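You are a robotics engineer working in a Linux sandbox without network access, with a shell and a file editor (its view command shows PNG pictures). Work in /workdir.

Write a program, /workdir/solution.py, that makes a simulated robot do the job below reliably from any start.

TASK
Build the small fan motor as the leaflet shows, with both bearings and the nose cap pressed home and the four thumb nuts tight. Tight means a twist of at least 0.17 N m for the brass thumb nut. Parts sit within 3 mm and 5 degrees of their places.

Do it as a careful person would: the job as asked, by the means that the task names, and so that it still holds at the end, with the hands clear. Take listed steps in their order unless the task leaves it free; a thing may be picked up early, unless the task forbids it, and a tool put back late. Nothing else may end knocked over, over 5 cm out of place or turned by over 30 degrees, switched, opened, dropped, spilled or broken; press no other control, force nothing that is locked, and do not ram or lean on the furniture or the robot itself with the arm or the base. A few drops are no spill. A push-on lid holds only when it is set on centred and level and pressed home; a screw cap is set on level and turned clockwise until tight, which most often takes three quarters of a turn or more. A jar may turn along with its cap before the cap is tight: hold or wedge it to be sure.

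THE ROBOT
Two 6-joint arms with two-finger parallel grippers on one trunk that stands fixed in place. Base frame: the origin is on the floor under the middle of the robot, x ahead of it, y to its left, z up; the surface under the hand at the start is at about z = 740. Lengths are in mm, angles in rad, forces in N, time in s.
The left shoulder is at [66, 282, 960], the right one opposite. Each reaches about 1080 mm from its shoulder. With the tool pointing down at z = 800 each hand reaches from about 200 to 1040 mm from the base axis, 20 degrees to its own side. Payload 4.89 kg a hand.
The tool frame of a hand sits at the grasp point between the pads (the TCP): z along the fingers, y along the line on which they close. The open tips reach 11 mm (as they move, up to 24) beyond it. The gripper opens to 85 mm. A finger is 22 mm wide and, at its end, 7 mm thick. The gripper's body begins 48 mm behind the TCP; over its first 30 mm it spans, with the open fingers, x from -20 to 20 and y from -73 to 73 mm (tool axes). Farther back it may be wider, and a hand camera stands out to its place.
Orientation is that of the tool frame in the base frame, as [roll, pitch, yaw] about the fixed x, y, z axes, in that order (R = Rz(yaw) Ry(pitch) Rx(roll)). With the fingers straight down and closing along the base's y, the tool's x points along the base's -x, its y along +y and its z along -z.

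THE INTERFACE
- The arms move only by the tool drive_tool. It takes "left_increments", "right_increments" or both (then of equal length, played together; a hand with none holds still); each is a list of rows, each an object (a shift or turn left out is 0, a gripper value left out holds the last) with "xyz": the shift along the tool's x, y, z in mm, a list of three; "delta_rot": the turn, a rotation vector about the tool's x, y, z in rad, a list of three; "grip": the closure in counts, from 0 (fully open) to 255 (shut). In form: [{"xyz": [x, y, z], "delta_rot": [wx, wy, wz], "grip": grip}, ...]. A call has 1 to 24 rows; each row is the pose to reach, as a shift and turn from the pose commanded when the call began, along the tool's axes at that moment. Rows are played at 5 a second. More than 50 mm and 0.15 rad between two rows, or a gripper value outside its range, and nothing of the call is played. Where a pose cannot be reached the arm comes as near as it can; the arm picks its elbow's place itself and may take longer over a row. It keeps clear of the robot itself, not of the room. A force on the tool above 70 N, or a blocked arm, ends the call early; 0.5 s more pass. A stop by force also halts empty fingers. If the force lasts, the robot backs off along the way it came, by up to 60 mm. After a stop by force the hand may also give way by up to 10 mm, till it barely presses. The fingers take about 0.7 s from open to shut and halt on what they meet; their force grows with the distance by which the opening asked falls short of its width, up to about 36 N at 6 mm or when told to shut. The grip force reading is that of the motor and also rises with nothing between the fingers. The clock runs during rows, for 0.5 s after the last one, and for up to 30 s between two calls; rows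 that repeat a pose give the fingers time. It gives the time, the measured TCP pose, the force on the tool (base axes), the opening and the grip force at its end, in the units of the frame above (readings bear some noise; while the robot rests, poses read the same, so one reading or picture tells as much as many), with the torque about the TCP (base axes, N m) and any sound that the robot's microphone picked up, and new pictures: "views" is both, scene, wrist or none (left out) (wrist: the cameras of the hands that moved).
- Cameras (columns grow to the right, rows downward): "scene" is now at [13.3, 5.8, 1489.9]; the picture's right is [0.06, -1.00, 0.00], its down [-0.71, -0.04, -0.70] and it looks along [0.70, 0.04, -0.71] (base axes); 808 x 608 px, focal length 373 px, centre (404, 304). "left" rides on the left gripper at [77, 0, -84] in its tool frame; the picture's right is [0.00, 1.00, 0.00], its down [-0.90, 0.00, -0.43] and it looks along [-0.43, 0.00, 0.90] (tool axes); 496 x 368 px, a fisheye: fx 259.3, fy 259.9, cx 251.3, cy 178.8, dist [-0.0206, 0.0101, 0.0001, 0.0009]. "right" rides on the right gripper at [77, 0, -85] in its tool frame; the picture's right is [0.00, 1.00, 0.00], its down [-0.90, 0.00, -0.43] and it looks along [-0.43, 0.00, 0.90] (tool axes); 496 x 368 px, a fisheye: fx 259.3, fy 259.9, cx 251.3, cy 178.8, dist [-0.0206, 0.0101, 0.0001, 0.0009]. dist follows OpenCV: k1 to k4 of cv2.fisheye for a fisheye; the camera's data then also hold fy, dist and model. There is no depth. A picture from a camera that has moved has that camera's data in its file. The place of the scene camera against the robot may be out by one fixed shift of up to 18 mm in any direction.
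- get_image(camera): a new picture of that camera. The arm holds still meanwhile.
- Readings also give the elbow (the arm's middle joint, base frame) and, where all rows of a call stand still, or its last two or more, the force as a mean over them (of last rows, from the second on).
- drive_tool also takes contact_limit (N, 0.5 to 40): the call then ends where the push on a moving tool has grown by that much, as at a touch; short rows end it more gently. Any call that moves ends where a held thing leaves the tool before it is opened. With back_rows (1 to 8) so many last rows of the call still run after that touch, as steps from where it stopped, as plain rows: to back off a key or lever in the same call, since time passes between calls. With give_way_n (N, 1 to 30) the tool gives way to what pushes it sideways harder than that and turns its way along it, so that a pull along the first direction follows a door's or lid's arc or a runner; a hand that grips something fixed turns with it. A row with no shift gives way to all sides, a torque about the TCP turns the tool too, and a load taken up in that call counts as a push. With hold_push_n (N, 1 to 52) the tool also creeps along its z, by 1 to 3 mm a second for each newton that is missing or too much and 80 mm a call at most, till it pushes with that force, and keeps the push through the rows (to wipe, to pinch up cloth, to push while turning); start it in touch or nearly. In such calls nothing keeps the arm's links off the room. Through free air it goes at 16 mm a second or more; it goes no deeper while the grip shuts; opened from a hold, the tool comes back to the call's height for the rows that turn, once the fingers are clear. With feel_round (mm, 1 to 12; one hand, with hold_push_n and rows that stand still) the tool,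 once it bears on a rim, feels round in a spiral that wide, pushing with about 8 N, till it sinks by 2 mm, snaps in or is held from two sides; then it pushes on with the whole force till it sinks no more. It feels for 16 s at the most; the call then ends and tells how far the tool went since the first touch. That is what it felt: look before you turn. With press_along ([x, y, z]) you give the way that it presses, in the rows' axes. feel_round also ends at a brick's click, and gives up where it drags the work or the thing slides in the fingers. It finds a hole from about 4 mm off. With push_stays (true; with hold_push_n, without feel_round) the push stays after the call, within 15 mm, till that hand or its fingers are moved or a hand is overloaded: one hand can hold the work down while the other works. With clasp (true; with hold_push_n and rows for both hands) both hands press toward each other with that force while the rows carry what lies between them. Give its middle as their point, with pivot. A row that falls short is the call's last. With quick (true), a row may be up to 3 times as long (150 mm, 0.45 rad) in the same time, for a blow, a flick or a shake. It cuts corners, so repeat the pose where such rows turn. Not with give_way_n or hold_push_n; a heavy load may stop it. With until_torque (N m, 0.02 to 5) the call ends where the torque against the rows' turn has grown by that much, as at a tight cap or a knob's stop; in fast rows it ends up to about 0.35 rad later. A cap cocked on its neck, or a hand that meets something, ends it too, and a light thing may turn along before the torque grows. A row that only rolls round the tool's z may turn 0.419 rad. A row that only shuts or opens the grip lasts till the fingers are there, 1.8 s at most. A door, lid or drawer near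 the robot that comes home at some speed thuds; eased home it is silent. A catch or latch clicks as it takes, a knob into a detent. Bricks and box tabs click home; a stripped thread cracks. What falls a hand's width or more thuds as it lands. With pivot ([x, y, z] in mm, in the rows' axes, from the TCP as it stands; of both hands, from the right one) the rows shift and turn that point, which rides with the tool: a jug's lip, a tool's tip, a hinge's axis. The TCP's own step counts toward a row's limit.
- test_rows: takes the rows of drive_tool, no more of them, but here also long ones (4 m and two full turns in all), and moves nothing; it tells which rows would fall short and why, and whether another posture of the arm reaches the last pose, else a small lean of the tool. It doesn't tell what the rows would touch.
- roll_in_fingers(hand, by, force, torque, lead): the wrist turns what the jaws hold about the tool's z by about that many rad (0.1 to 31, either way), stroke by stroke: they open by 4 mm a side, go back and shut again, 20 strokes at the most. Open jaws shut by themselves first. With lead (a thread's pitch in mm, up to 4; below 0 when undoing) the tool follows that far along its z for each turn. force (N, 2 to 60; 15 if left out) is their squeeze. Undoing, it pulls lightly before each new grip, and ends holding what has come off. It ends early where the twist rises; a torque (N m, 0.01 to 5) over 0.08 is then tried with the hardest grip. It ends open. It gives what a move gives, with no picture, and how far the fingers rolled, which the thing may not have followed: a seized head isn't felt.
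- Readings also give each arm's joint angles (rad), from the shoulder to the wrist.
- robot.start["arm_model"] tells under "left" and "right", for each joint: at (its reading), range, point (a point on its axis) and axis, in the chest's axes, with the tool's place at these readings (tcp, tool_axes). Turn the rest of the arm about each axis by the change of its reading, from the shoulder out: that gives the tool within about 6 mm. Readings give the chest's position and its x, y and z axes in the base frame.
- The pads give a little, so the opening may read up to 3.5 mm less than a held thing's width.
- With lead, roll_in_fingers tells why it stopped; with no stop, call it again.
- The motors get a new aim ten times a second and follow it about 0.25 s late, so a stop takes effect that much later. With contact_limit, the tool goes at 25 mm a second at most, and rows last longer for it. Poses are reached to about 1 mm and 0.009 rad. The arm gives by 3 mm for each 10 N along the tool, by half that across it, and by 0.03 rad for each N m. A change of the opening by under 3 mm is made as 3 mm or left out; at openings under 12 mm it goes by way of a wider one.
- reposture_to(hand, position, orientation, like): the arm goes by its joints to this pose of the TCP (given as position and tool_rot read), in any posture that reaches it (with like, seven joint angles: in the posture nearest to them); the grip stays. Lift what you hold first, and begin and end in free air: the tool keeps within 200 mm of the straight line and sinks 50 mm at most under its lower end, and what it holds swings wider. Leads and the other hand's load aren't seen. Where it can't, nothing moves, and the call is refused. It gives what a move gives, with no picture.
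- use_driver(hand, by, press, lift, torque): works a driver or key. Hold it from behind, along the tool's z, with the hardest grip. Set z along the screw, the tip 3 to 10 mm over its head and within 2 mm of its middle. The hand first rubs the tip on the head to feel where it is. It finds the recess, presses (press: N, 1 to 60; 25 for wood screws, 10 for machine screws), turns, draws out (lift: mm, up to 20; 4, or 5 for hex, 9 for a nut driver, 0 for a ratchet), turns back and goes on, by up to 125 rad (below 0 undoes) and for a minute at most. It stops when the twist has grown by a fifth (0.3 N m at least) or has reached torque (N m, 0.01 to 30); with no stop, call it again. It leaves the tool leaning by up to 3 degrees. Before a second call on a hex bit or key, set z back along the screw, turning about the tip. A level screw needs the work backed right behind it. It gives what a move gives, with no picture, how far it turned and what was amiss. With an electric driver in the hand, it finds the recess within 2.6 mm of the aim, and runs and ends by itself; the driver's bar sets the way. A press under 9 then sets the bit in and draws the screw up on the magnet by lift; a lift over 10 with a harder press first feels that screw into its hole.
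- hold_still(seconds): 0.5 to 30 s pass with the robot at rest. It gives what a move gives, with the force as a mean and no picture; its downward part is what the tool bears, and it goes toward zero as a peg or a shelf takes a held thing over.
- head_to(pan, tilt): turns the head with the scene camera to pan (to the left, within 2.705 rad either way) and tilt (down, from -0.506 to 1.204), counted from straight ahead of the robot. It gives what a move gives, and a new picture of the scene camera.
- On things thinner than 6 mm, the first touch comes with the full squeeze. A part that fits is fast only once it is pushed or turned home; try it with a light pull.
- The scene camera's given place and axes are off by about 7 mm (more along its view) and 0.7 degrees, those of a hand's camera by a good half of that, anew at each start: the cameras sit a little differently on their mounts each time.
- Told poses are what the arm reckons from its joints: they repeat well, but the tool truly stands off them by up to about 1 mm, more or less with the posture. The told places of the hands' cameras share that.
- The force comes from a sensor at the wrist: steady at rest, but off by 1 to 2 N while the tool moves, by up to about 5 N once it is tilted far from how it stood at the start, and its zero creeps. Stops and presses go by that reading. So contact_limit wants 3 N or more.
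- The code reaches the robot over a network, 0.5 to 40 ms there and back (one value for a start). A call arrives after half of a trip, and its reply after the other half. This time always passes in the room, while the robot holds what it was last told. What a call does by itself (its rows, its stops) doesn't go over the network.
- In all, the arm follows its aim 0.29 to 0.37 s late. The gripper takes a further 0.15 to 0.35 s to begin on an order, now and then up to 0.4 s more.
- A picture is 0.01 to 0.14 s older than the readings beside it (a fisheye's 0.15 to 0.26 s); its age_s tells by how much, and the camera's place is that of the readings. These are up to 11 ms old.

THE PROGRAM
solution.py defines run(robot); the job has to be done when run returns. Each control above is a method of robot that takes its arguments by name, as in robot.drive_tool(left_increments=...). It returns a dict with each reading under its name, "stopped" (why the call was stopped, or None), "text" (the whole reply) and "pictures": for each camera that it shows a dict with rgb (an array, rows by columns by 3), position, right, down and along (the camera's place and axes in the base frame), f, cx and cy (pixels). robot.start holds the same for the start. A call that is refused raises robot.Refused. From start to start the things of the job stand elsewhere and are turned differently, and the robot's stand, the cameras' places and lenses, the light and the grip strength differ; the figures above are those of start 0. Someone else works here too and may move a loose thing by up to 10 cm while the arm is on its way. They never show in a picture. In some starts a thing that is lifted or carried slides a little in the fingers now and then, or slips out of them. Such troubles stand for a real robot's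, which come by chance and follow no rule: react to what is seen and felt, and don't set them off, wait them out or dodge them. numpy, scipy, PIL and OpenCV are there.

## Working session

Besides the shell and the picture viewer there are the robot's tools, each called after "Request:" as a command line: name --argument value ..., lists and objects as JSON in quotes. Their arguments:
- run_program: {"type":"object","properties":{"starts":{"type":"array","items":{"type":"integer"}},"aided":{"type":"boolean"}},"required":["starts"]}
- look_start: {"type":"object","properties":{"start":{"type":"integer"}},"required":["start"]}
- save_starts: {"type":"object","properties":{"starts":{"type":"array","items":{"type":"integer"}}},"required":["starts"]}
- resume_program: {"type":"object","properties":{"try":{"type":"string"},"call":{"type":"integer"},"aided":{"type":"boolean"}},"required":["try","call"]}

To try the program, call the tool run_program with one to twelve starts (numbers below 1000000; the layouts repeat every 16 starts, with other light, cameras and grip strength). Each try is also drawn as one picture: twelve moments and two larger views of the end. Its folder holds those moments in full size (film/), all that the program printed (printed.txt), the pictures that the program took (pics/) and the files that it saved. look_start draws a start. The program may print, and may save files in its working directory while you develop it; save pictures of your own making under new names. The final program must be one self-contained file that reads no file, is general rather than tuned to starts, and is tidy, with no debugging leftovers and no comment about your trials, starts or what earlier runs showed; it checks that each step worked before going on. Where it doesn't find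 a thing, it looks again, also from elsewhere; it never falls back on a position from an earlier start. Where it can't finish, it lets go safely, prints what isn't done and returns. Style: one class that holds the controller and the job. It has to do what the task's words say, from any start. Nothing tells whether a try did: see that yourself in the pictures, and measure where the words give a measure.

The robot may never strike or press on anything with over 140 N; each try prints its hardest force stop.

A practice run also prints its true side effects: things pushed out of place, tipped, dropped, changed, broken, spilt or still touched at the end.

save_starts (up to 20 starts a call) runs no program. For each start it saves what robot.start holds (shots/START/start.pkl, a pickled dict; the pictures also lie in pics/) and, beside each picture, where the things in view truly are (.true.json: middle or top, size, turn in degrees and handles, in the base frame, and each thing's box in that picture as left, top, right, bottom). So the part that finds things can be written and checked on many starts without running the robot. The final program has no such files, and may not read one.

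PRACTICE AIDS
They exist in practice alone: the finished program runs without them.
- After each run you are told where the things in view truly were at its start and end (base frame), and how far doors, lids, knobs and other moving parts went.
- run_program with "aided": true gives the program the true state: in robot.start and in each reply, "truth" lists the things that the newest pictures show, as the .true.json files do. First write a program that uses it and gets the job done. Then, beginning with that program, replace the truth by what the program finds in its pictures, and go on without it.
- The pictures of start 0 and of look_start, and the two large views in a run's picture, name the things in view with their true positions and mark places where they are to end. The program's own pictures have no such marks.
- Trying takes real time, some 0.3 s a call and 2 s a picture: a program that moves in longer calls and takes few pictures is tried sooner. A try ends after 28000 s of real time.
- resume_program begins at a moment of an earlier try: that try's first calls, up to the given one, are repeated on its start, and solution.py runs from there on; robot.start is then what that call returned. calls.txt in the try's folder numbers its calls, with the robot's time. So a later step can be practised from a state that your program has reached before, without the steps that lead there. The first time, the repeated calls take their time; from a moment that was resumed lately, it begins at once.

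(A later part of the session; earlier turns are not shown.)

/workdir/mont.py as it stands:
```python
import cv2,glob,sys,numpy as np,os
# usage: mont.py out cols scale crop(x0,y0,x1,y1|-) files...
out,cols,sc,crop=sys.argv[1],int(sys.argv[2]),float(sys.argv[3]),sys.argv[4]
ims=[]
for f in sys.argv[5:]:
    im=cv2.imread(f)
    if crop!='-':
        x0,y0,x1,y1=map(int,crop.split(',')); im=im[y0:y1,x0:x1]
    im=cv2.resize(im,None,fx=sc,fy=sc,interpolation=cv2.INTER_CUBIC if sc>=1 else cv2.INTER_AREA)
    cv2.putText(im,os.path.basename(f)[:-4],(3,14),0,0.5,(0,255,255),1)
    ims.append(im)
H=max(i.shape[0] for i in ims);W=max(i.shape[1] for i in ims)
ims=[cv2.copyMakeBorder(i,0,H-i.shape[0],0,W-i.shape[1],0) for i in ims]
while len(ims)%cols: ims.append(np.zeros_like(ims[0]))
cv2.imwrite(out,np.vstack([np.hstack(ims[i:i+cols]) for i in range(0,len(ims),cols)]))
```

Request:
run_program --starts '[0,3,5,7]' --aided true

```text
start 0: the program ran to its end; ended at 56 s after 23 calls; force stops 0; side effects: fm long1 on the floor; picture: runs/004_start0/film.png
truly, at the start (base frame, mm): short spacer middle [685.0, 375.0, 763.0], turned 110.0 degrees; long spacer middle [770.0, -263.0, 766.0], turned -95.0 degrees; short spacer middle [775.0, 340.0, 763.0], turned -101.0 degrees; long spacer middle [636.0, -61.0, 754.0], turned -161.0 degrees; short spacer middle [722.0, 298.0, 763.0], turned 58.0 degrees; long spacer middle [863.0, -393.0, 754.0], turned -70.0 degrees; short spacer middle [882.0, 413.0, 763.0], turned -95.0 degrees; long spacer middle [765.0, -375.0, 754.0], turned -124.0 degrees; wound stator middle [646.0, 217.0, 770.0], turned 175.0 degrees; cage rotor middle [826.0, 155.0, 815.0], turned 89.0 degrees; motor front plate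 middle [731.0, -126.0, 761.0], turned -117.0 degrees; shaft collar middle [799.0, 405.0, 759.0], turned 139.0 degrees; blue fan middle [889.0, -166.0, 763.0], turned -170.0 degrees; sealed bearing middle [640.0, 337.0, 754.0], turned -144.0 degrees; sealed bearing middle [721.0, 417.0, 756.0], turned 45.0 degrees; brass thumb nut middle [934.0, -33.0, 764.0], turned 13.0 degrees
truly, at the end (base frame, mm): short spacer middle [685.0, 374.0, 763.0], turned 110.0 degrees; long spacer middle [770.0, -264.0, 766.0], turned -95.0 degrees; short spacer middle [775.0, 339.0, 763.0], turned -101.0 degrees; short spacer middle [722.0, 297.0, 763.0], turned 58.0 degrees; long spacer middle [863.0, -393.0, 754.0], turned -70.0 degrees; short spacer middle [882.0, 412.0, 763.0], turned -95.0 degrees; long spacer middle [765.0, -375.0, 754.0], turned -124.0 degrees; wound stator middle [646.0, 216.0, 770.0], turned 175.0 degrees; cage rotor middle [826.0, 154.0, 815.0], turned 89.0 degrees; motor front plate middle [715.0, -210.0, 761.0], turned -52.0 degrees; shaft collar middle [799.0, 404.0, 759.0], turned 139.0 degrees; blue fan middle [889.0, -167.0, 763.0], turned -170.0 degrees; sealed bearing middle [640.0, 336.0, 754.0], turned -146.0 degrees; sealed bearing middle [721.0, 416.0, 756.0], turned 45.0 degrees; brass thumb nut middle [934.0, -34.0, 764.0], turned 13.0 degrees; brass thumb nut middle [606.0, -331.0, 752.0], turned -15.0 degrees
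[797.  42. 760.] wall 53.003783226013184 1798349296.0533373

start 3: the program ran to its end; ended at 62 s after 23 calls; force stops 0; side effects: none; picture: runs/004_start3/film.png
truly, at the start (base frame, mm): short spacer middle [804.0, 356.0, 763.0], turned 166.0 degrees; long spacer middle [508.0, -247.0, 766.0], turned 167.0 degrees; short spacer middle [712.0, 401.0, 763.0], turned -118.0 degrees; long spacer middle [623.0, -231.0, 766.0], turned 29.0 degrees; short spacer middle [814.0, 408.0, 751.0], turned 162.0 degrees; long spacer middle [789.0, -356.0, 766.0], turned 35.0 degrees; short spacer middle [544.0, 431.0, 751.0], turned 140.0 degrees; long spacer middle [677.0, -388.0, 754.0], turned -164.0 degrees; wound stator middle [517.0, 2.0, 770.0], turned 38.0 degrees; cage rotor middle [763.0, 137.0, 815.0], turned -146.0 degrees; motor front plate middle [505.0, -122.0, 761.0], turned -2.0 degrees; shaft collar middle [780.0, 437.0, 749.0], turned 2.0 degrees; blue fan middle [720.0, -139.0, 763.0], turned -90.0 degrees; sealed bearing middle [484.0, 283.0, 751.0], turned 164.0 degrees; sealed bearing middle [711.0, 341.0, 756.0], turned 16.0 degrees; brass thumb nut middle [616.0, -187.0, 764.0], turned -107.0 degrees
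truly, at the end (base frame, mm): short spacer middle [804.0, 356.0, 763.0], turned 166.0 degrees; long spacer middle [508.0, -247.0, 766.0], turned 167.0 degrees; short spacer middle [712.0, 401.0, 763.0], turned -118.0 degrees; long spacer middle [623.0, -231.0, 766.0], turned 29.0 degrees; short spacer middle [814.0, 408.0, 751.0], turned 162.0 degrees; long spacer middle [789.0, -356.0, 766.0], turned 35.0 degrees; short spacer middle [544.0, 431.0, 751.0], turned 140.0 degrees; long spacer middle [677.0, -388.0, 754.0], turned -164.0 degrees; wound stator middle [517.0, 2.0, 770.0], turned 38.0 degrees; cage rotor middle [763.0, 137.0, 815.0], turned -146.0 degrees; motor front plate middle [505.0, -122.0, 761.0], turned -2.0 degrees; shaft collar middle [780.0, 437.0, 749.0], turned 2.0 degrees; blue fan middle [720.0, -139.0, 763.0], turned -90.0 degrees; sealed bearing middle [484.0, 283.0, 751.0], turned 164.0 degrees; sealed bearing middle [711.0, 341.0, 756.0], turned 16.0 degrees; brass thumb nut middle [616.0, -187.0, 764.0], turned -107.0 degrees
[640.  28. 760.] wall 52.13832688331604 1798349293.833757

start 5: the program ran to its end; ended at 66 s after 23 calls; force stops 0; side effects: none; picture: runs/004_start5/film.png
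truly, at the start (base frame, mm): short spacer middle [571.0, 256.0, 763.0], turned -120.0 degrees; long spacer middle [675.0, -383.0, 766.0], turned 110.0 degrees; short spacer middle [646.0, 285.0, 746.0], turned -8.0 degrees; long spacer middle [524.0, -295.0, 746.0], turned 90.0 degrees; short spacer middle [853.0, 218.0, 763.0], turned 149.0 degrees; long spacer middle [726.0, -508.0, 766.0], turned 4.0 degrees; short spacer middle [821.0, 194.0, 763.0], turned -107.0 degrees; long spacer middle [735.0, -454.0, 766.0], turned -142.0 degrees; wound stator middle [603.0, 36.0, 770.0], turned 93.0 degrees; cage rotor middle [813.0, -149.0, 815.0], turned 171.0 degrees; motor front plate middle [631.0, -308.0, 761.0], turned -79.0 degrees; shaft collar middle [710.0, 262.0, 759.0], turned -81.0 degrees; blue fan middle [770.0, -288.0, 763.0], turned -90.0 degrees; sealed bearing middle [842.0, 107.0, 756.0], turned 15.0 degrees; sealed bearing middle [705.0, 189.0, 756.0], turned -68.0 degrees; brass thumb nut middle [551.0, -415.0, 764.0], turned 154.0 degrees
truly, at the end (base frame, mm): short spacer middle [571.0, 256.0, 763.0], turned -120.0 degrees; long spacer middle [675.0, -383.0, 766.0], turned 110.0 degrees; short spacer middle [646.0, 285.0, 746.0], turned -8.0 degrees; long spacer middle [524.0, -295.0, 746.0], turned 90.0 degrees; short spacer middle [853.0, 218.0, 763.0], turned 149.0 degrees; long spacer middle [726.0, -508.0, 766.0], turned 4.0 degrees; long spacer middle [735.0, -454.0, 766.0], turned -142.0 degrees; wound stator middle [603.0, 36.0, 770.0], turned 93.0 degrees; cage rotor middle [813.0, -149.0, 815.0], turned 171.0 degrees; motor front plate middle [631.0, -308.0, 761.0], turned -79.0 degrees; shaft collar middle [710.0, 262.0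, 759.0], turned -81.0 degrees; blue fan middle [770.0, -288.0, 763.0], turned -90.0 degrees; sealed bearing middle [842.0, 107.0, 756.0], turned 15.0 degrees; sealed bearing middle [705.0, 189.0, 756.0], turned -68.0 degrees; brass thumb nut middle [551.0, -415.0, 764.0], turned 154.0 degrees; brass thumb nut middle [807.0, -485.0, 764.0], turned -19.0 degrees
[ 678. -121.  760.] wall 53.64813566207886 1798349296.219034

start 7: the program ran to its end; ended at 65 s after 23 calls; force stops 0; side effects: none; picture: runs/004_start7/film.png
truly, at the start (base frame, mm): short spacer middle [569.0, 233.0, 763.0], turned 53.0 degrees; long spacer middle [530.0, -292.0, 746.0], turned 90.0 degrees; short spacer middle [624.0, 363.0, 751.0], turned 98.0 degrees; long spacer middle [630.0, -379.0, 766.0], turned 93.0 degrees; short spacer middle [588.0, 358.0, 751.0], turned -26.0 degrees; long spacer middle [813.0, -481.0, 754.0], turned -115.0 degrees; short spacer middle [715.0, 363.0, 751.0], turned -20.0 degrees; long spacer middle [747.0, -502.0, 754.0], turned 66.0 degrees; wound stator middle [564.0, 26.0, 770.0], turned 177.0 degrees; cage rotor middle [713.0, 111.0, 815.0], turned -27.0 degrees; motor front plate middle [620.0, -230.0, 761.0], turned -90.0 degrees; shaft collar middle [753.0, 208.0, 759.0], turned 17.0 degrees; blue fan middle [770.0, -239.0, 763.0], turned -90.0 degrees; sealed bearing middle [564.0, 146.0, 756.0], turned -69.0 degrees; sealed bearing middle [659.0, 326.0, 753.0], turned -176.0 degrees; brass thumb nut middle [887.0, -222.0, 755.0], turned -27.0 degrees
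truly, at the end (base frame, mm): short spacer middle [569.0, 233.0, 763.0], turned 53.0 degrees; long spacer middle [530.0, -292.0, 746.0], turned 90.0 degrees; short spacer middle [624.0, 363.0, 751.0], turned 98.0 degrees; long spacer middle [630.0, -379.0, 766.0], turned 93.0 degrees; short spacer middle [588.0, 358.0, 751.0], turned -26.0 degrees; long spacer middle [813.0, -481.0, 754.0], turned -115.0 degrees; short spacer middle [715.0, 363.0, 751.0], turned -20.0 degrees; long spacer middle [747.0, -502.0, 754.0], turned 66.0 degrees; wound stator middle [564.0, 26.0, 770.0], turned 177.0 degrees; cage rotor middle [713.0, 111.0, 815.0], turned -27.0 degrees; motor front plate middle [620.0, -230.0, 761.0], turned -90.0 degrees; shaft collar middle [753.0, 208.0, 759.0], turned 17.0 degrees; blue fan middle [770.0, -239.0, 763.0], turned -90.0 degrees; sealed bearing middle [564.0, 146.0, 756.0], turned -69.0 degrees; sealed bearing middle [659.0, 326.0, 753.0], turned -176.0 degrees; brass thumb nut middle [887.0, -222.0, 755.0], turned -27.0 degrees
[699. -83. 760.] wall 49.442418813705444 1798349292.087596
```

```bash
cd /workdir; ls runs runs/*start5
```

```text
runs:
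002_start3
003_start3
004_start0
004_start3
004_start5
004_start7

runs/004_start5:
calls.txt
data.pkl
film
film.png
pics
printed.txt
solution.py
```

View /workdir/runs/004_start0/film.png

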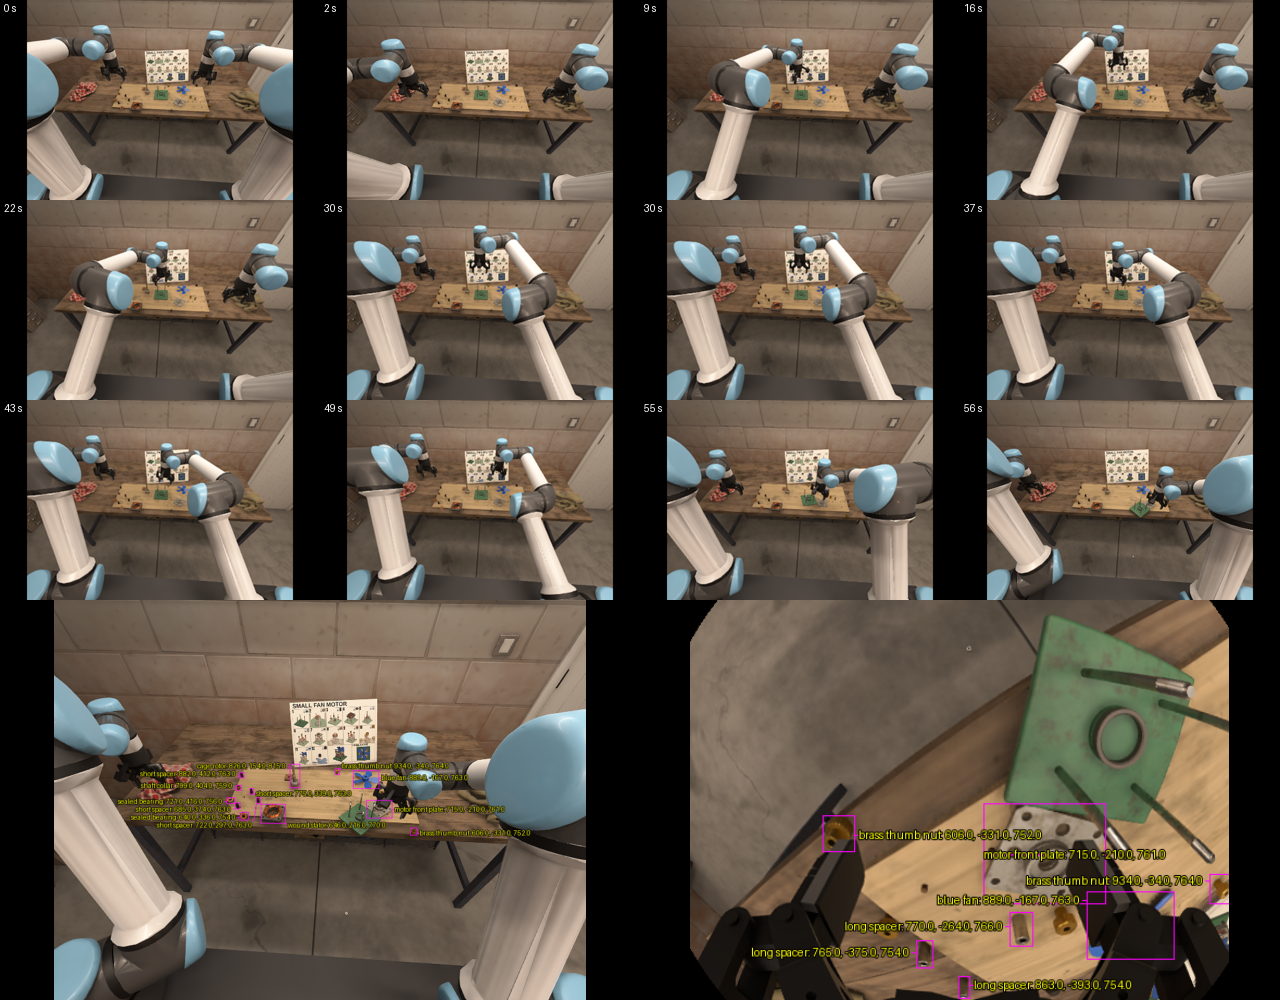

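```bash
cd /workdir; python3 mont.py m0.png 4 0.78 - $(ls runs/004_start0/pics/*.png | grep -v scene); python3 -c "
import pickle
d=pickle.load(open('runs/004_start0/data.pkl','rb'))
for l in d['log']:
    r=l['r']; print(l['tag'],r['time_s'],r['chest position'],r['left_position'],r['right_position'],[ (t['name'][:5],t['centre']) for t in r['truth'] if 'plate' in t['name'] or (t['name']=='long spacer' and t['centre'][0]<700)])
"
```

```text
start 0.0 [0.1, 0.1, 959.9] [637.2, 311.2, 1036.4] [656.5, -233.4, 1018.0] [('long ', [636.0, -61.0, 754.0]), ('motor', [731.0, -126.0, 761.0])]
scene 1.7 [0.1, 0.1, 959.9] [499.9, 379.7, 1019.6] [499.6, -380.1, 1020.4] [('long ', [636.0, -61.0, 754.0]), ('motor', [731.0, -126.0, 761.0])]
cal 6.0 [0.2, 0.1, 959.9] [817.4, 41.6, 914.6] [500.1, -380.0, 1020.6] [('long ', [636.0, -61.0, 754.0]), ('motor', [731.0, -126.0, 761.0])]
cal 9.0 [0.1, 0.1, 959.9] [802.8, 61.5, 925.4] [500.0, -380.0, 1020.6] [('long ', [636.0, -61.0, 754.0]), ('motor', [731.0, -126.0, 761.0])]
cal 11.9 [0.1, 0.1, 959.9] [781.9, 54.0, 915.1] [500.0, -380.0, 1020.6] [('long ', [636.0, -61.0, 754.0]), ('motor', [731.0, -126.0, 761.0])]
cal 16.1 [0.1, 0.1, 959.9] [845.3, 56.5, 989.8] [500.0, -380.0, 1020.6] [('long ', [636.0, -61.0, 754.0]), ('motor', [731.0, -126.0, 761.0])]
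cal 19.6 [0.1, 0.1, 959.9] [802.8, 22.5, 924.5] [500.0, -380.0, 1020.6] [('long ', [636.0, -61.0, 754.0]), ('motor', [731.0, -126.0, 761.0])]
cal 22.4 [0.1, 0.1, 959.9] [781.4, 30.0, 915.1] [500.0, -380.0, 1020.6] [('long ', [636.0, -61.0, 754.0]), ('motor', [731.0, -126.0, 761.0])]
cal 31.2 [0.1, 0.1, 959.9] [757.3, 441.7, 950.1] [816.6, 41.9, 915.1] [('long ', [636.0, -61.0, 754.0]), ('motor', [731.0, -126.0, 761.0])]
cal 34.2 [0.1, 0.1, 959.9] [757.2, 441.8, 950.1] [801.9, 61.4, 925.2] [('long ', [636.0, -61.0, 754.0]), ('motor', [731.0, -126.0, 761.0])]
cal 37.1 [0.1, 0.1, 959.9] [757.2, 441.7, 950.1] [780.9, 53.5, 915.1] [('long ', [636.0, -61.0, 754.0]), ('motor', [731.0, -126.0, 761.0])]
cal 39.7 [0.1, 0.1, 959.9] [757.2, 441.9, 950.1] [815.7, 54.8, 956.6] [('long ', [636.0, -61.0, 754.0]), ('motor', [731.0, -126.0, 761.0])]
cal 43.2 [0.1, 0.1, 959.9] [757.2, 441.7, 950.1] [819.4, 0.3, 891.5] [('long ', [636.0, -61.0, 754.0]), ('motor', [731.0, -126.0, 761.0])]
cal 46.0 [0.1, 0.1, 959.9] [757.2, 441.8, 950.1] [801.3, -12.6, 881.8] [('long ', [636.0, -61.0, 754.0]), ('motor', [731.0, -126.0, 761.0])]
survey 49.1 [0.2, 0.2, 959.9] [795.5, 442.0, 945.5] [913.5, -104.4, 893.5] [('long ', [636.0, -61.0, 754.0]), ('motor', [731.0, -126.0, 761.0])]
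survey 50.1 [0.1, 0.1, 959.9] [795.3, 406.9, 946.2] [913.9, -103.1, 893.6] [('long ', [636.0, -61.0, 754.0]), ('motor', [731.0, -126.0, 761.0])]
survey 51.0 [0.1, 0.0, 959.9] [795.1, 363.9, 945.6] [913.8, -100.6, 893.6] [('long ', [636.0, -61.0, 754.0]), ('motor', [731.0, -126.0, 761.0])]
survey 53.0 [0.0, 0.1, 959.9] [628.5, 363.6, 911.9] [780.8, -5.6, 850.2] [('long ', [636.0, -61.0, 754.0]), ('motor', [731.0, -126.0, 761.0])]
survey 54.6 [0.2, 0.3, 959.9] [629.0, 494.0, 912.0] [705.8, -109.5, 849.4] [('long ', [636.0, -61.0, 754.0]), ('motor', [726.0, -151.0, 761.0])]
survey 56.5 [0.1, 0.1, 959.9] [628.4, 633.7, 912.1] [624.4, -225.4, 845.6] [('long ', [533.0, -127.0, 48.0]), ('motor', [715.0, -210.0, 761.0])]
```

View /workdir/m0.png

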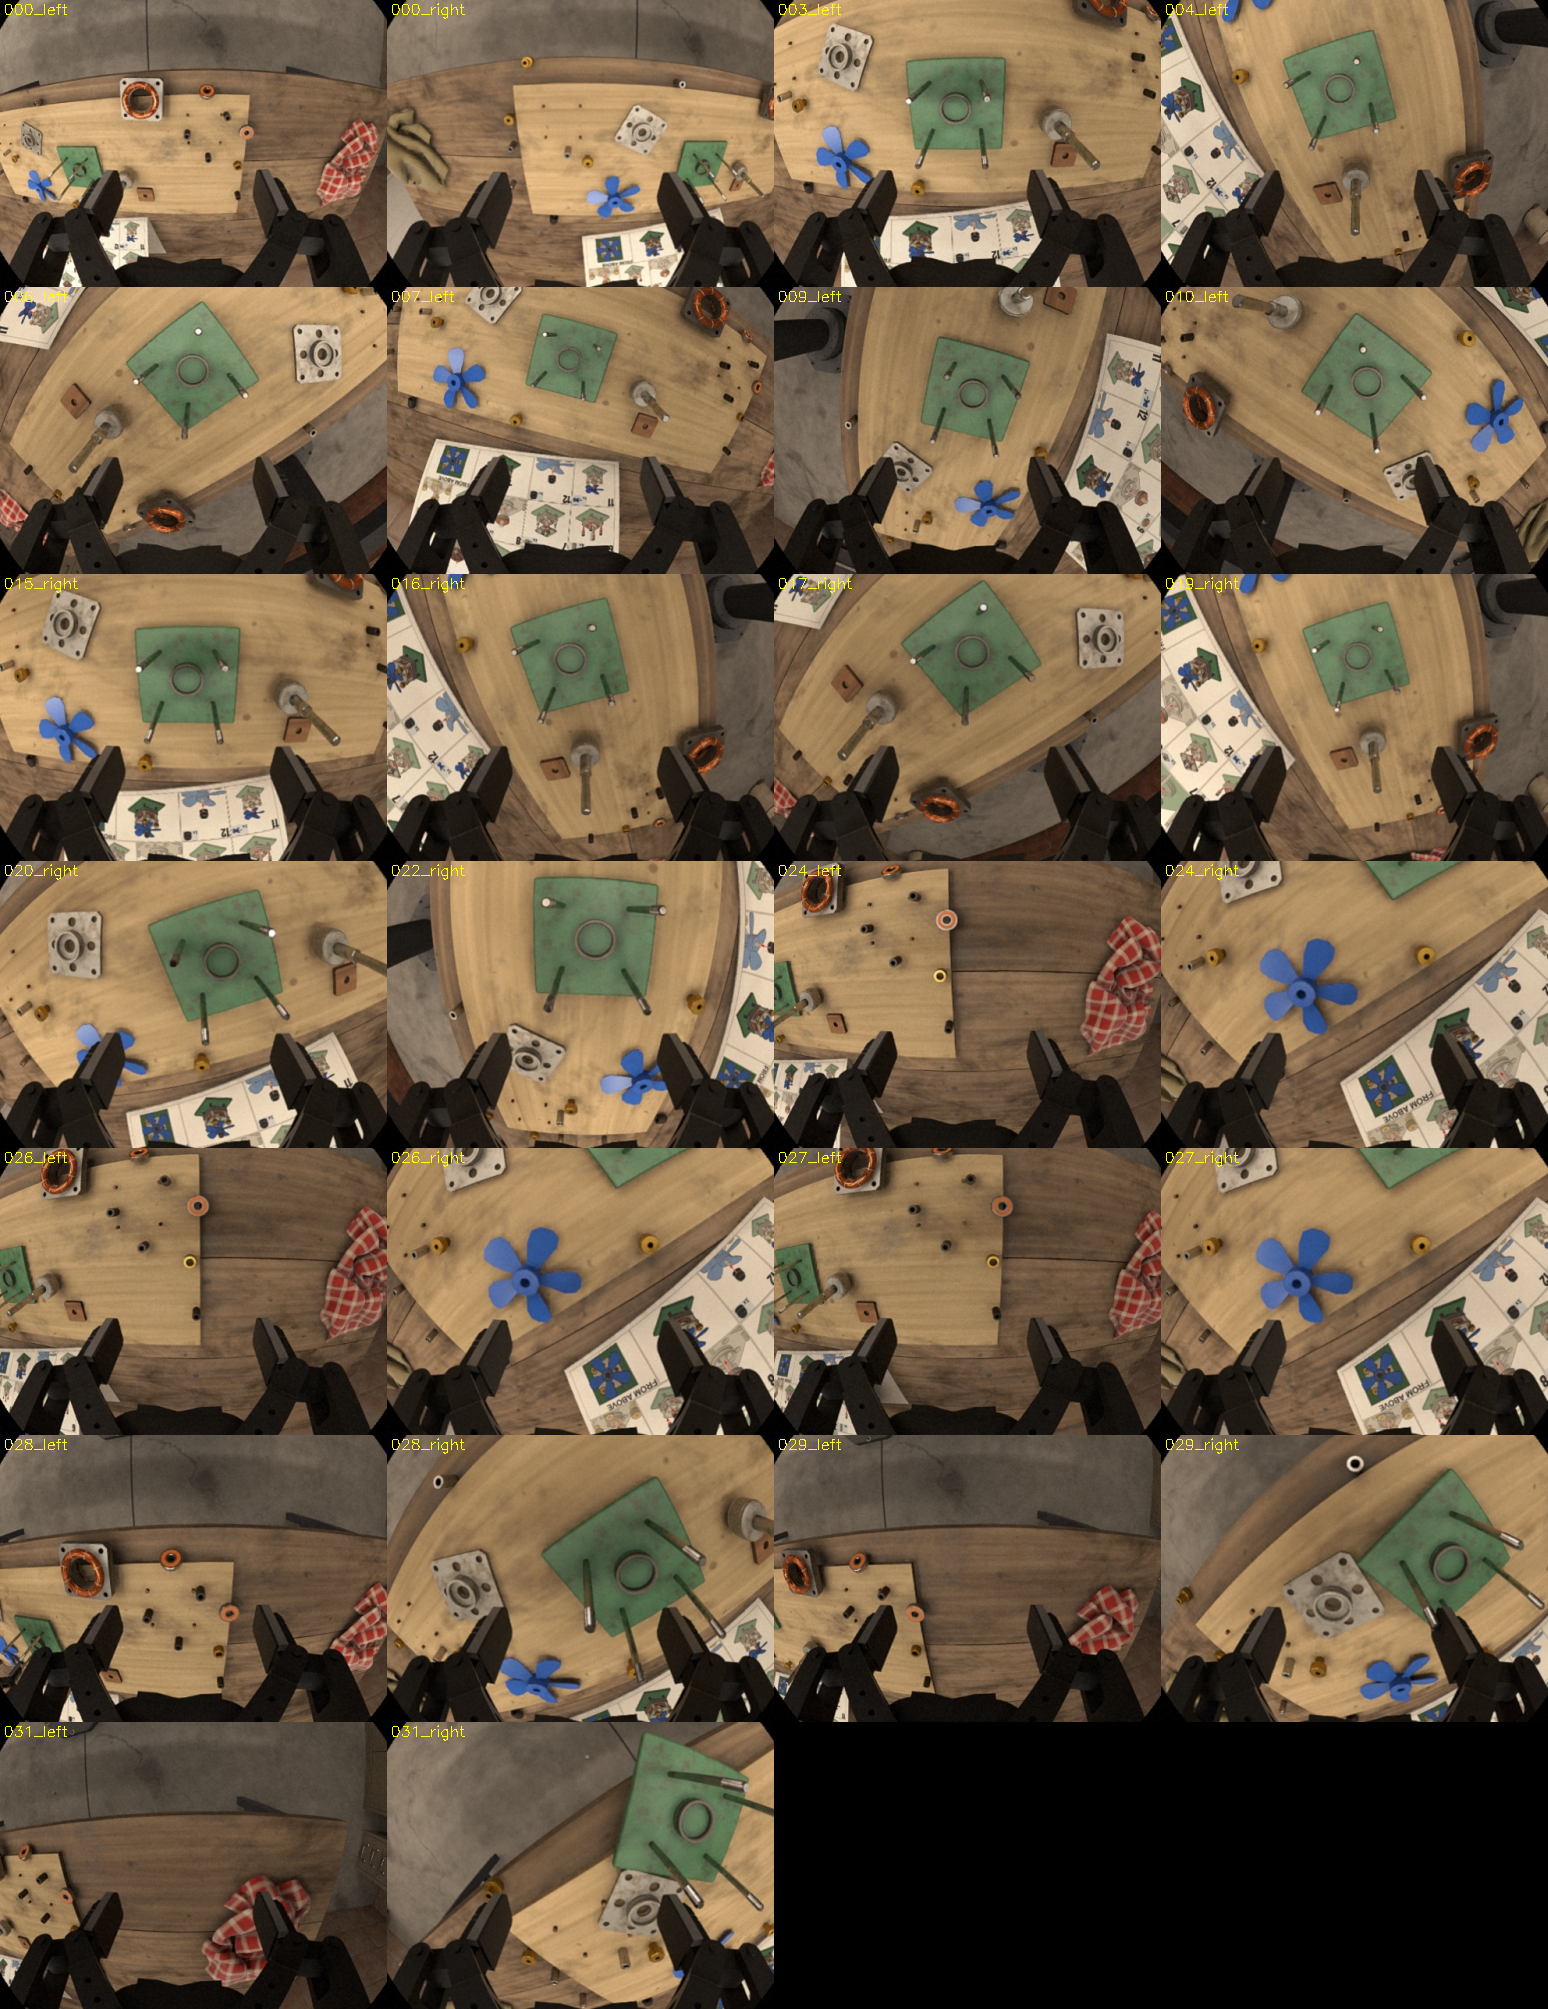

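```bash
cd /workdir
python3 -c "
import pickle,numpy as np
d=pickle.load(open('runs/004_start0/data.pkl','rb'))
print(d['log'][11]['r']['text'][:900]); print(d['log'][11]['r'].keys())
exec(open('dev/base.py').read())
am=d['log'][0]['r']['arm_model']
def fk(m,q):
    R=np.eye(3);t=np.zeros(3)
    for a,p,x,x0 in zip(m['axis'],m['point'],q,m['at']):
        Q=Rot.from_rotvec(np.array(a)*(x-x0)).as_matrix(); t=t+R@(np.array(p)-Q@p); R=R@Q
    return R@m['tcp']+t+[0,0,960],R@np.array(m['tool_axes']).T
for l in d['log']:
    r=l['r']
    for h in ('left','right'):
        p,R=fk(am[h],r[h+'_joint angles']); print(h,(p-r[h+'_position']).round(1),r[h+'_joint angles'],end=' | ')
    print()
" | cut -c1-260
```

```text
time_s: 39.7
left_position: [757.2, 441.9, 950.1]
left_tool_rot: [3.138, 0.0, 3.14]
left_ft_force: [-0.3, 0.1, -0.7]
left_moment: [-0.02, -0.03, -0.01]
left_opening: 85.2
left_finger_force: 0.0
left_joint angles: [-0.223, 0.534, 0.0, 1.386, 1.922, 1.574, -0.225]
left_elbow: [271.9, 460.9, 1326.0]
right_position: [815.7, 54.8, 956.6]
right_tool_rot: [-3.136, 0.002, -1.878]
right_ft_force: [-0.1, 0.0, -0.5]
right_moment: [-0.01, -0.01, 0.0]
right_opening: 85.2
right_finger_force: 0.0
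right_joint angles: [0.41, 1.244, 0.0, 0.063, 1.312, 1.573, -0.853]
right_elbow: [426.1, -253.0, 1096.0]
right hand out of reach, approached as far as the arm can: row 10 (row 10: joint 3 at its end (1 is at the shoulder); short by 7.0 mm and 0.14 rad)
right joints allow a turn about the tool's z of: [3.84, -2.094]
chest position: [0.1, 0.1, 959.9]
chest axes: [[1.0, 0.0, 0.0], [0.0, 1.0, 0.0], [0.0, 0.0, 1.0]
dict_keys(['stopped', 'text', 'time_s', 'left_position', 'left_tool_rot', 'left_ft_force', 'left_moment', 'left_opening', 'left_finger_force', 'left_joint angles', 'left_elbow', 'right_position', 'right_tool_rot', 'right_ft_force', 'right_moment', 'right_openi
left [-0.1 -0.4 -0.1] [-0.044, 0.218, 0.0, 1.602, 1.82, 1.569, -0.042] | right [-0.1 -0.1 -0.8] [0.087, 0.318, 0.0, 1.522, 1.838, 1.571, 0.087] | 
left [ 0.3 -0.4 -0.1] [-0.218, -0.124, 0.0, 2.007, 1.885, 1.567, -0.218] | right [-0.3  0.1 -0.5] [-0.22, -0.126, 0.0, 2.007, 1.881, 1.567, -0.22] | 
left [ 0.1 -0.2  0.4] [0.304, 0.955, 0.0, 0.74, 1.696, 1.569, 0.305] | right [-0.2 -0.3 -0.2] [-0.218, -0.124, 0.0, 2.004, 1.88, 1.571, -0.218] | 
left [ 0.2  0.4 -0.7] [0.286, 0.878, 0.0, 0.859, 1.738, 1.571, 1.587] | right [-0.1 -0.3 -0.2] [-0.218, -0.124, 0.0, 2.004, 1.88, 1.571, -0.218] | 
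left [ 0.  -0.8  0.6] [0.304, 0.838, 0.0, 0.956, 1.796, 1.571, 2.803] | right [-0.1 -0.3 -0.2] [-0.218, -0.124, 0.0, 2.004, 1.88, 1.571, -0.218] | 
left [ 0.1 -0.   0.6] [0.278, 1.038, 0.0, 0.389, 1.431, 1.571, 0.576] | right [-0.1 -0.3 -0.2] [-0.218, -0.124, 0.0, 2.004, 1.88, 1.571, -0.218] | 
left [-0.5 -0.2  0.2] [0.332, 0.939, 0.0, 0.744, 1.679, 1.571, -0.967] | right [-0.1 -0.3 -0.2] [-0.218, -0.124, 0.0, 2.004, 1.88, 1.571, -0.218] | 
left [-0.1 -0.4  0.5] [0.333, 0.871, 0.0, 0.895, 1.765, 1.574, -2.164] | right [-0.1 -0.3 -0.2] [-0.218, -0.124, 0.0, 2.004, 1.88, 1.571, -0.218] | 
left [-0.2 -0.3 -0.4] [-0.223, 0.534, 0.0, 1.386, 1.92, 1.574, -0.225] | right [-0.  -0.4 -0. ] [0.396, 1.133, 0.0, 0.394, 1.525, 1.571, 0.396] | 
left [ 0.4 -0.3 -0.2] [-0.223, 0.534, 0.0, 1.386, 1.922, 1.574, -0.225] | right [ 0.4 -1.3 -0.4] [0.422, 1.122, 0.0, 0.391, 1.511, 1.571, -0.876] | 
left [-0.1 -0.3 -0.4] [-0.223, 0.534, 0.0, 1.386, 1.92, 1.574, -0.225] | right [-0.4  0.6  0. ] [0.426, 1.018, 0.0, 0.618, 1.632, 1.571, -2.077] | 
left [ 0.4 -0.4 -0.2] [-0.223, 0.534, 0.0, 1.386, 1.922, 1.574, -0.225] | right [ 0.2 -0.7  0.5] [0.41, 1.244, 0.0, 0.063, 1.312, 1.573, -0.853] | 
left [-0.1 -0.3 -0.4] [-0.223, 0.534, 0.0, 1.386, 1.92, 1.574, -0.225] | right [-0.5  0.2 -1.1] [0.351, 1.044, 0.0, 0.632, 1.676, 1.571, 0.689] | 
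left [ 0.4 -0.3 -0.2] [-0.223, 0.534, 0.0, 1.386, 1.922, 1.574, -0.225] | right [0.2 0.1 0.3] [0.344, 0.972, 0.0, 0.792, 1.763, 1.573, 1.88] | 
left [0.2 0.  0.3] [-0.209, 0.653, 0.0, 1.19, 1.796, 1.583, -0.209] | right [ 0.3 -0.9 -0.8] [0.204, 1.346, 0.0, 0.021, 1.374, 1.566, 0.824] | 
left [ 0.  -0.1  0.1] [-0.162, 0.651, 0.0, 1.192, 1.796, 1.581, -0.162] | right [-0.  -0.4 -0.6] [0.206, 1.346, 0.0, 0.021, 1.377, 1.566, 0.826] | 
left [-0.3  1.  -0.1] [-0.105, 0.656, 0.0, 1.185, 1.792, 1.58, -0.105] | right [ 0.1 -0.1 -0.2] [0.209, 1.346, 0.0, 0.021, 1.381, 1.566, 0.827] | 
left [-0.1 -0.  -0.1] [-0.134, 0.319, 0.0, 1.803, 2.075, 1.58, -0.134] | right [-0.1  1.1  0.3] [0.36, 0.942, 0.0, 0.937, 1.894, 1.567, 0.977] | 
left [-0.3  0.1 -0.5] [-0.358, 0.325, 0.0, 1.796, 2.075, 1.588, -0.358] | right [-0. -0. -0.] [0.257, 0.67, 0.0, 1.447, 2.136, 1.562, 0.874] | 
left [ 0.3 -0.2  0.2] [-0.571, 0.394, 0.0, 1.696, 2.051, 1.597, -0.571] | right [0.5 0.7 0.9] [0.103, 0.443, 0.0, 1.843, 2.302, 1.562, 0.719] | 
```

```bash
cd /workdir; python3 mont.py m0.png 2 3.4 140,50,360,250 runs/003_start3/pics/003_left.png runs/004_start0/pics/022_right.png runs/003_start3/pics/007_left.png; python3 - <<'E'
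import cv2,numpy as np
a=cv2.imread('m0.png'); b=cv2.imread('runs/003_start3/pics/024_left.png')[165:365,180:400]
a[680:,748:]=cv2.resize(b,None,fx=3.4,fy=3.4,interpolation=cv2.INTER_CUBIC); cv2.imwrite('m0.png',a)
E
```

```text
(no output)
```

View /workdir/m0.png

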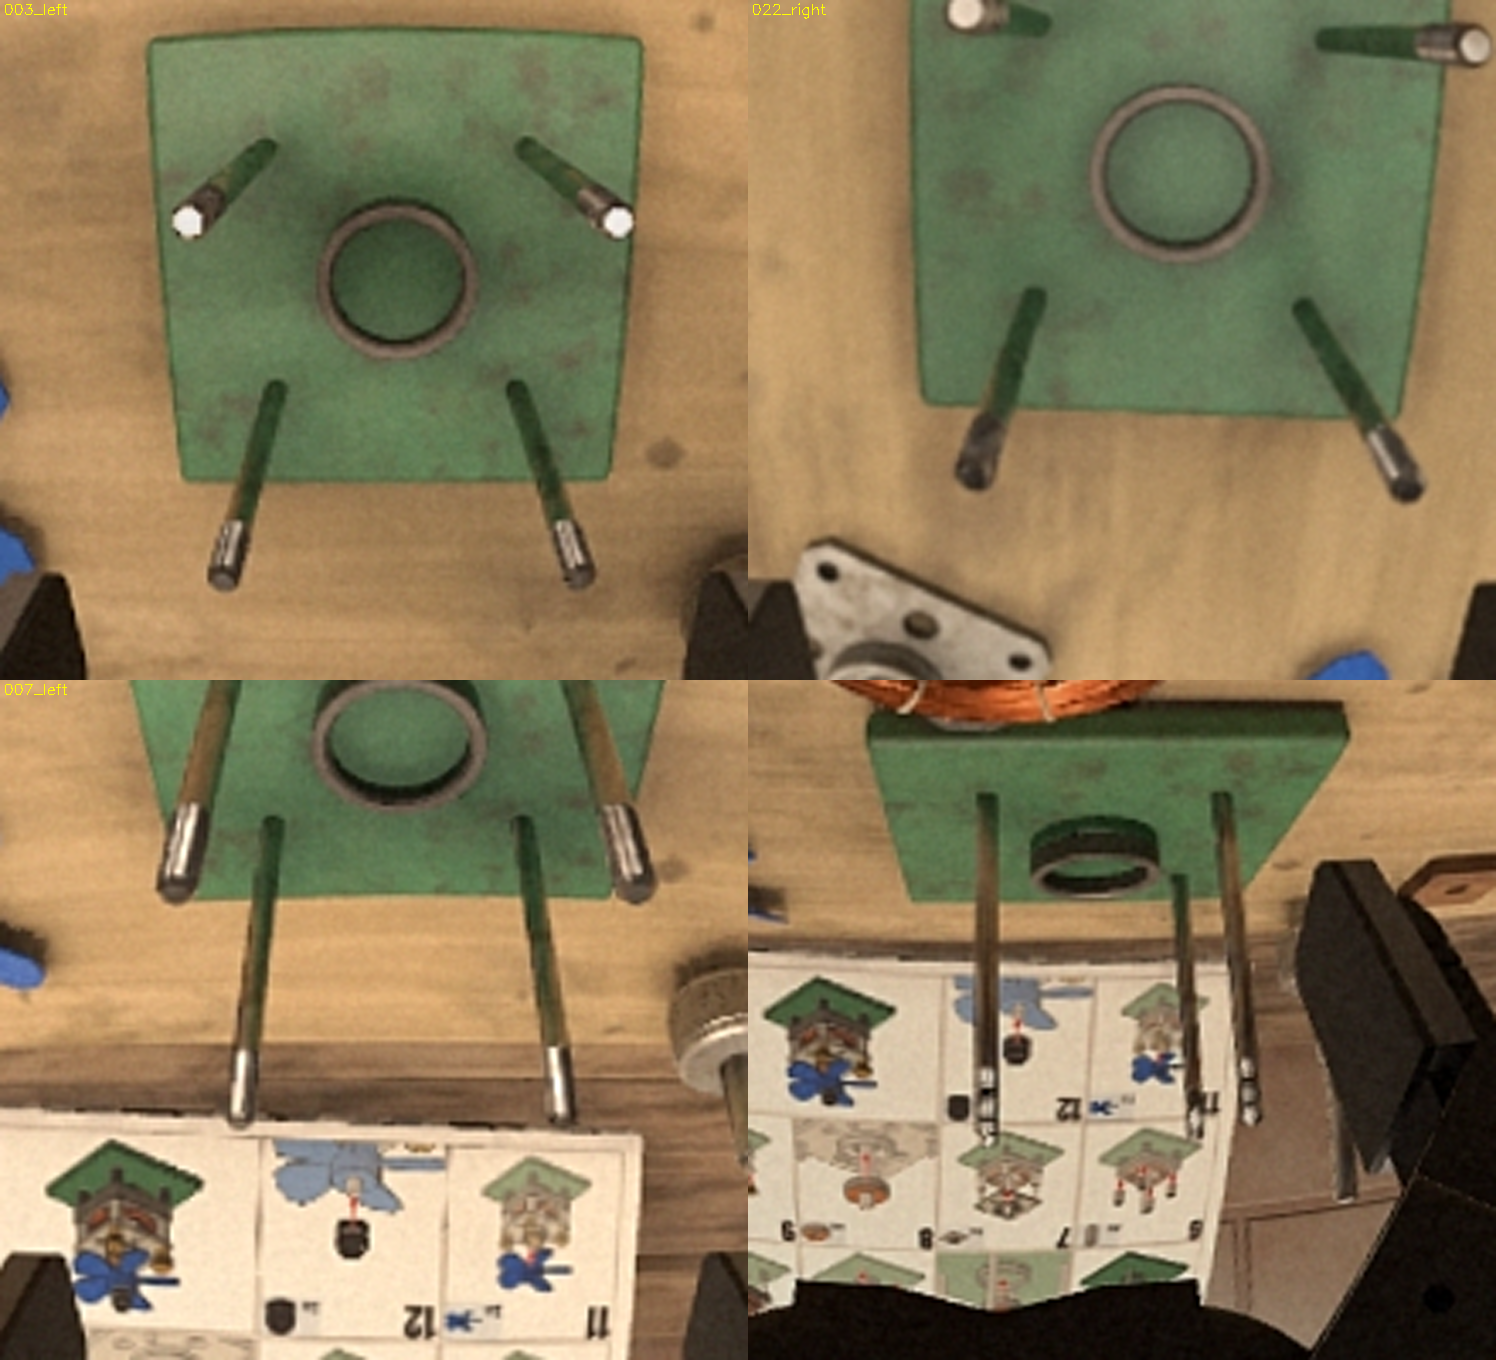

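```bash
cd /workdir; cat > dev/cam.py <<'E'
import numpy as np, cv2, pickle
from scipy.spatial.transform import Rotation as Rot
from scipy.optimize import least_squares
class V:
    def __init__(s,pic,mount=np.zeros(6)):
        s.pic=pic; s.rgb=pic['rgb']; s.set(mount)
    def set(s,m):
        p=s.pic
        R=np.column_stack([p['right'],p['down'],p['along']])
        u,_,vt=np.linalg.svd(R); R=u@vt
        s.pos=np.array(p['position'])+R@m[:3]; s.R=R@Rot.from_rotvec(m[3:6]/200).as_matrix()
        s.f=np.array([p['f'],p.get('fy',p['f'])])*(1+(m[6]/200 if len(m)>6 else 0)); s.c=np.array([p['cx'],p['cy']])+(m[7:9] if len(m)>7 else 0); s.k=p['dist']
    def proj(s,P):
        q=(P-s.pos)@s.R; r=np.hypot(q[...,0],q[...,1])+1e-9; t=np.arctan2(r,q[...,2]); t2=t*t; k=s.k
        td=t*(1+t2*(k[0]+t2*(k[1]+t2*(k[2]+t2*k[3]))))
        return q[...,:2]*(td/r)[...,None]*s.f+s.c
    def ray(s,uv):
        q=(np.asarray(uv,float)-s.c)/s.f; td=np.hypot(q[...,0],q[...,1])+1e-9; t=td.copy(); k=s.k
        for _ in range(5):
            t2=t*t; t=td/(1+t2*(k[0]+t2*(k[1]+t2*(k[2]+t2*k[3]))))
        return np.concatenate([q*(np.sin(t)/td)[...,None],np.cos(t)[...,None]],-1)@s.R.T
    def hit(s,uv,z):
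        r=s.ray(uv); return s.pos+r*((z-s.pos[2])/r[...,2])[...,None]
    def ortho(s,c,half,res,z):
        g=np.arange(-half,half+1e-6,res); X,Y=np.meshgrid(c[0]-g,c[1]-g,indexing='ij')
        uv=s.proj(np.stack([X,Y,np.full_like(X,z)],-1)).astype(np.float32)
        return cv2.remap(s.rgb,uv[...,0],uv[...,1],cv2.INTER_CUBIC),uv
E
cat > dev/ba.py <<'E'
import sys; sys.path.insert(0,'dev')
from cam import *
def ba(pics,b,npar=6,z0=752):
    vs=[V(p) for p in pics]
    sift=cv2.SIFT_create(contrastThreshold=0.008); F=[]
    for v in vs:
        im,uv=v.ortho(b,300,0.8,z0); g=cv2.cvtColor(im,cv2.COLOR_RGB2GRAY)
        m=cv2.erode((cv2.blur(g,(5,5))>45).astype(np.uint8),np.ones((9,9)))
        kp,de=sift.detectAndCompute(g,m); pt=np.array([k.pt for k in kp],np.float32)
        px=cv2.remap(uv,pt[None,:,0]-0.25,pt[None,:,1]-0.25,cv2.INTER_LINEAR)[0]
        F.append((pt,de,px))
    M=[]
    for i in range(len(vs)):
        for j in range(i):
            for a,c in cv2.BFMatcher().knnMatch(F[i][1],F[j][1],k=2):
                if a.distance<0.75*c.distance and np.linalg.norm(F[i][0][a.queryIdx]-F[j][0][a.trainIdx])<40:
                    M.append((i,j,*F[i][2][a.queryIdx],*F[j][2][a.trainIdx]))
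    M=np.array(M)
    def res(m,full=False):
        for v in vs: v.set(m)
        ra=np.zeros((len(M),3));rb=ra.copy();pa=ra.copy();pb=ra.copy()
        for i,v in enumerate(vs):
            k=M[:,0]==i; ra[k]=v.ray(M[k,2:4]); pa[k]=v.pos
            k=M[:,1]==i; rb[k]=v.ray(M[k,4:6]); pb[k]=v.pos
        A=pa+ra*((m[-1]+z0-pa[:,2])/ra[:,2])[:,None]; B=pb+rb*((m[-1]+z0-pb[:,2])/rb[:,2])[:,None]
        return (A-B)[:,:2].ravel()
    def f(x): 
        m=np.zeros(10); m[:npar]=x[:npar]; m[-1]=x[-1]
        return np.r_[res(m),x*0.01]
    x=np.zeros(npar+1)
    for sc in (3,1,0.5,0.3): x=least_squares(f,x,loss='cauchy',f_scale=sc).x
    r=np.linalg.norm(f(x)[:-len(x)].reshape(-1,2),axis=1)
    return x,len(M),(r<1).sum(),np.median(r[r<1.5])
if __name__=='__main__':
  for s in (3,5,7):
    d=pickle.load(open(f'runs/004_start{s}/data.pkl','rb'))
    for h in ('left','right'):
        pics=[l['pics'][h] for l in d['log'] if h in l['pics'] and l['tag'] in('cal','survey')]
        for n in (6,7):
            x,*o=ba(pics,d['b'],n); print(s,h,x.round(2),o)
E
time python3 dev/ba.py
```

```text
3 left [ 0.65  3.26  2.5  -0.56 -1.76  1.23  2.6 ] [2761, np.int64(723), np.float64(0.8174844694829201)]
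3 left [ 0.84  3.36  1.28 -0.52 -1.85  1.24  0.61  2.65] [2761, np.int64(728), np.float64(0.820129101082313)]
3 right [-3.84  2.01 -4.49  0.1   0.17  0.97 -0.44] [3792, np.int64(1182), np.float64(0.7328971991683306)]
3 right [-3.79  2.   -4.27  0.09  0.14  0.98 -0.12 -0.42] [3792, np.int64(1180), np.float64(0.72924011703454)]
5 left [ 0.47 -0.57 -2.04  0.94 -0.72  0.15  1.73] [3005, np.int64(1084), np.float64(0.7043889248189695)]
5 left [ 0.57 -0.52 -2.45  0.96 -0.78  0.16  0.22  1.73] [3005, np.int64(1082), np.float64(0.7092259469176934)]
5 right [ 2.64  1.96 -3.24 -0.75 -0.16 -0.83  3.66] [4561, np.int64(1708), np.float64(0.7236425346139834)]
5 right [ 2.78  1.86 -2.42 -0.77 -0.26 -0.81 -0.37  3.56] [4561, np.int64(1706), np.float64(0.7228123117526493)]
7 left [-0.29 -1.76  1.37  1.59  0.73  1.52  1.78] [5841, np.int64(1949), np.float64(0.7547534496601566)]
7 left [-0.29 -1.76  1.36  1.59  0.73  1.52  0.    1.78] [5841, np.int64(1950), np.float64(0.7546188148793576)]
7 right [ 0.97 -1.31 -3.96 -0.4   0.    1.95  2.42] [5643, np.int64(1945), np.float64(0.6587657603897503)]
7 right [ 1.   -1.33 -3.78 -0.4  -0.01  1.95 -0.07  2.37] [5643, np.int64(1943), np.float64(0.6569703658858435)]
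real	1m23.915s
user	2m26.978s
sys	0m2.077s
```

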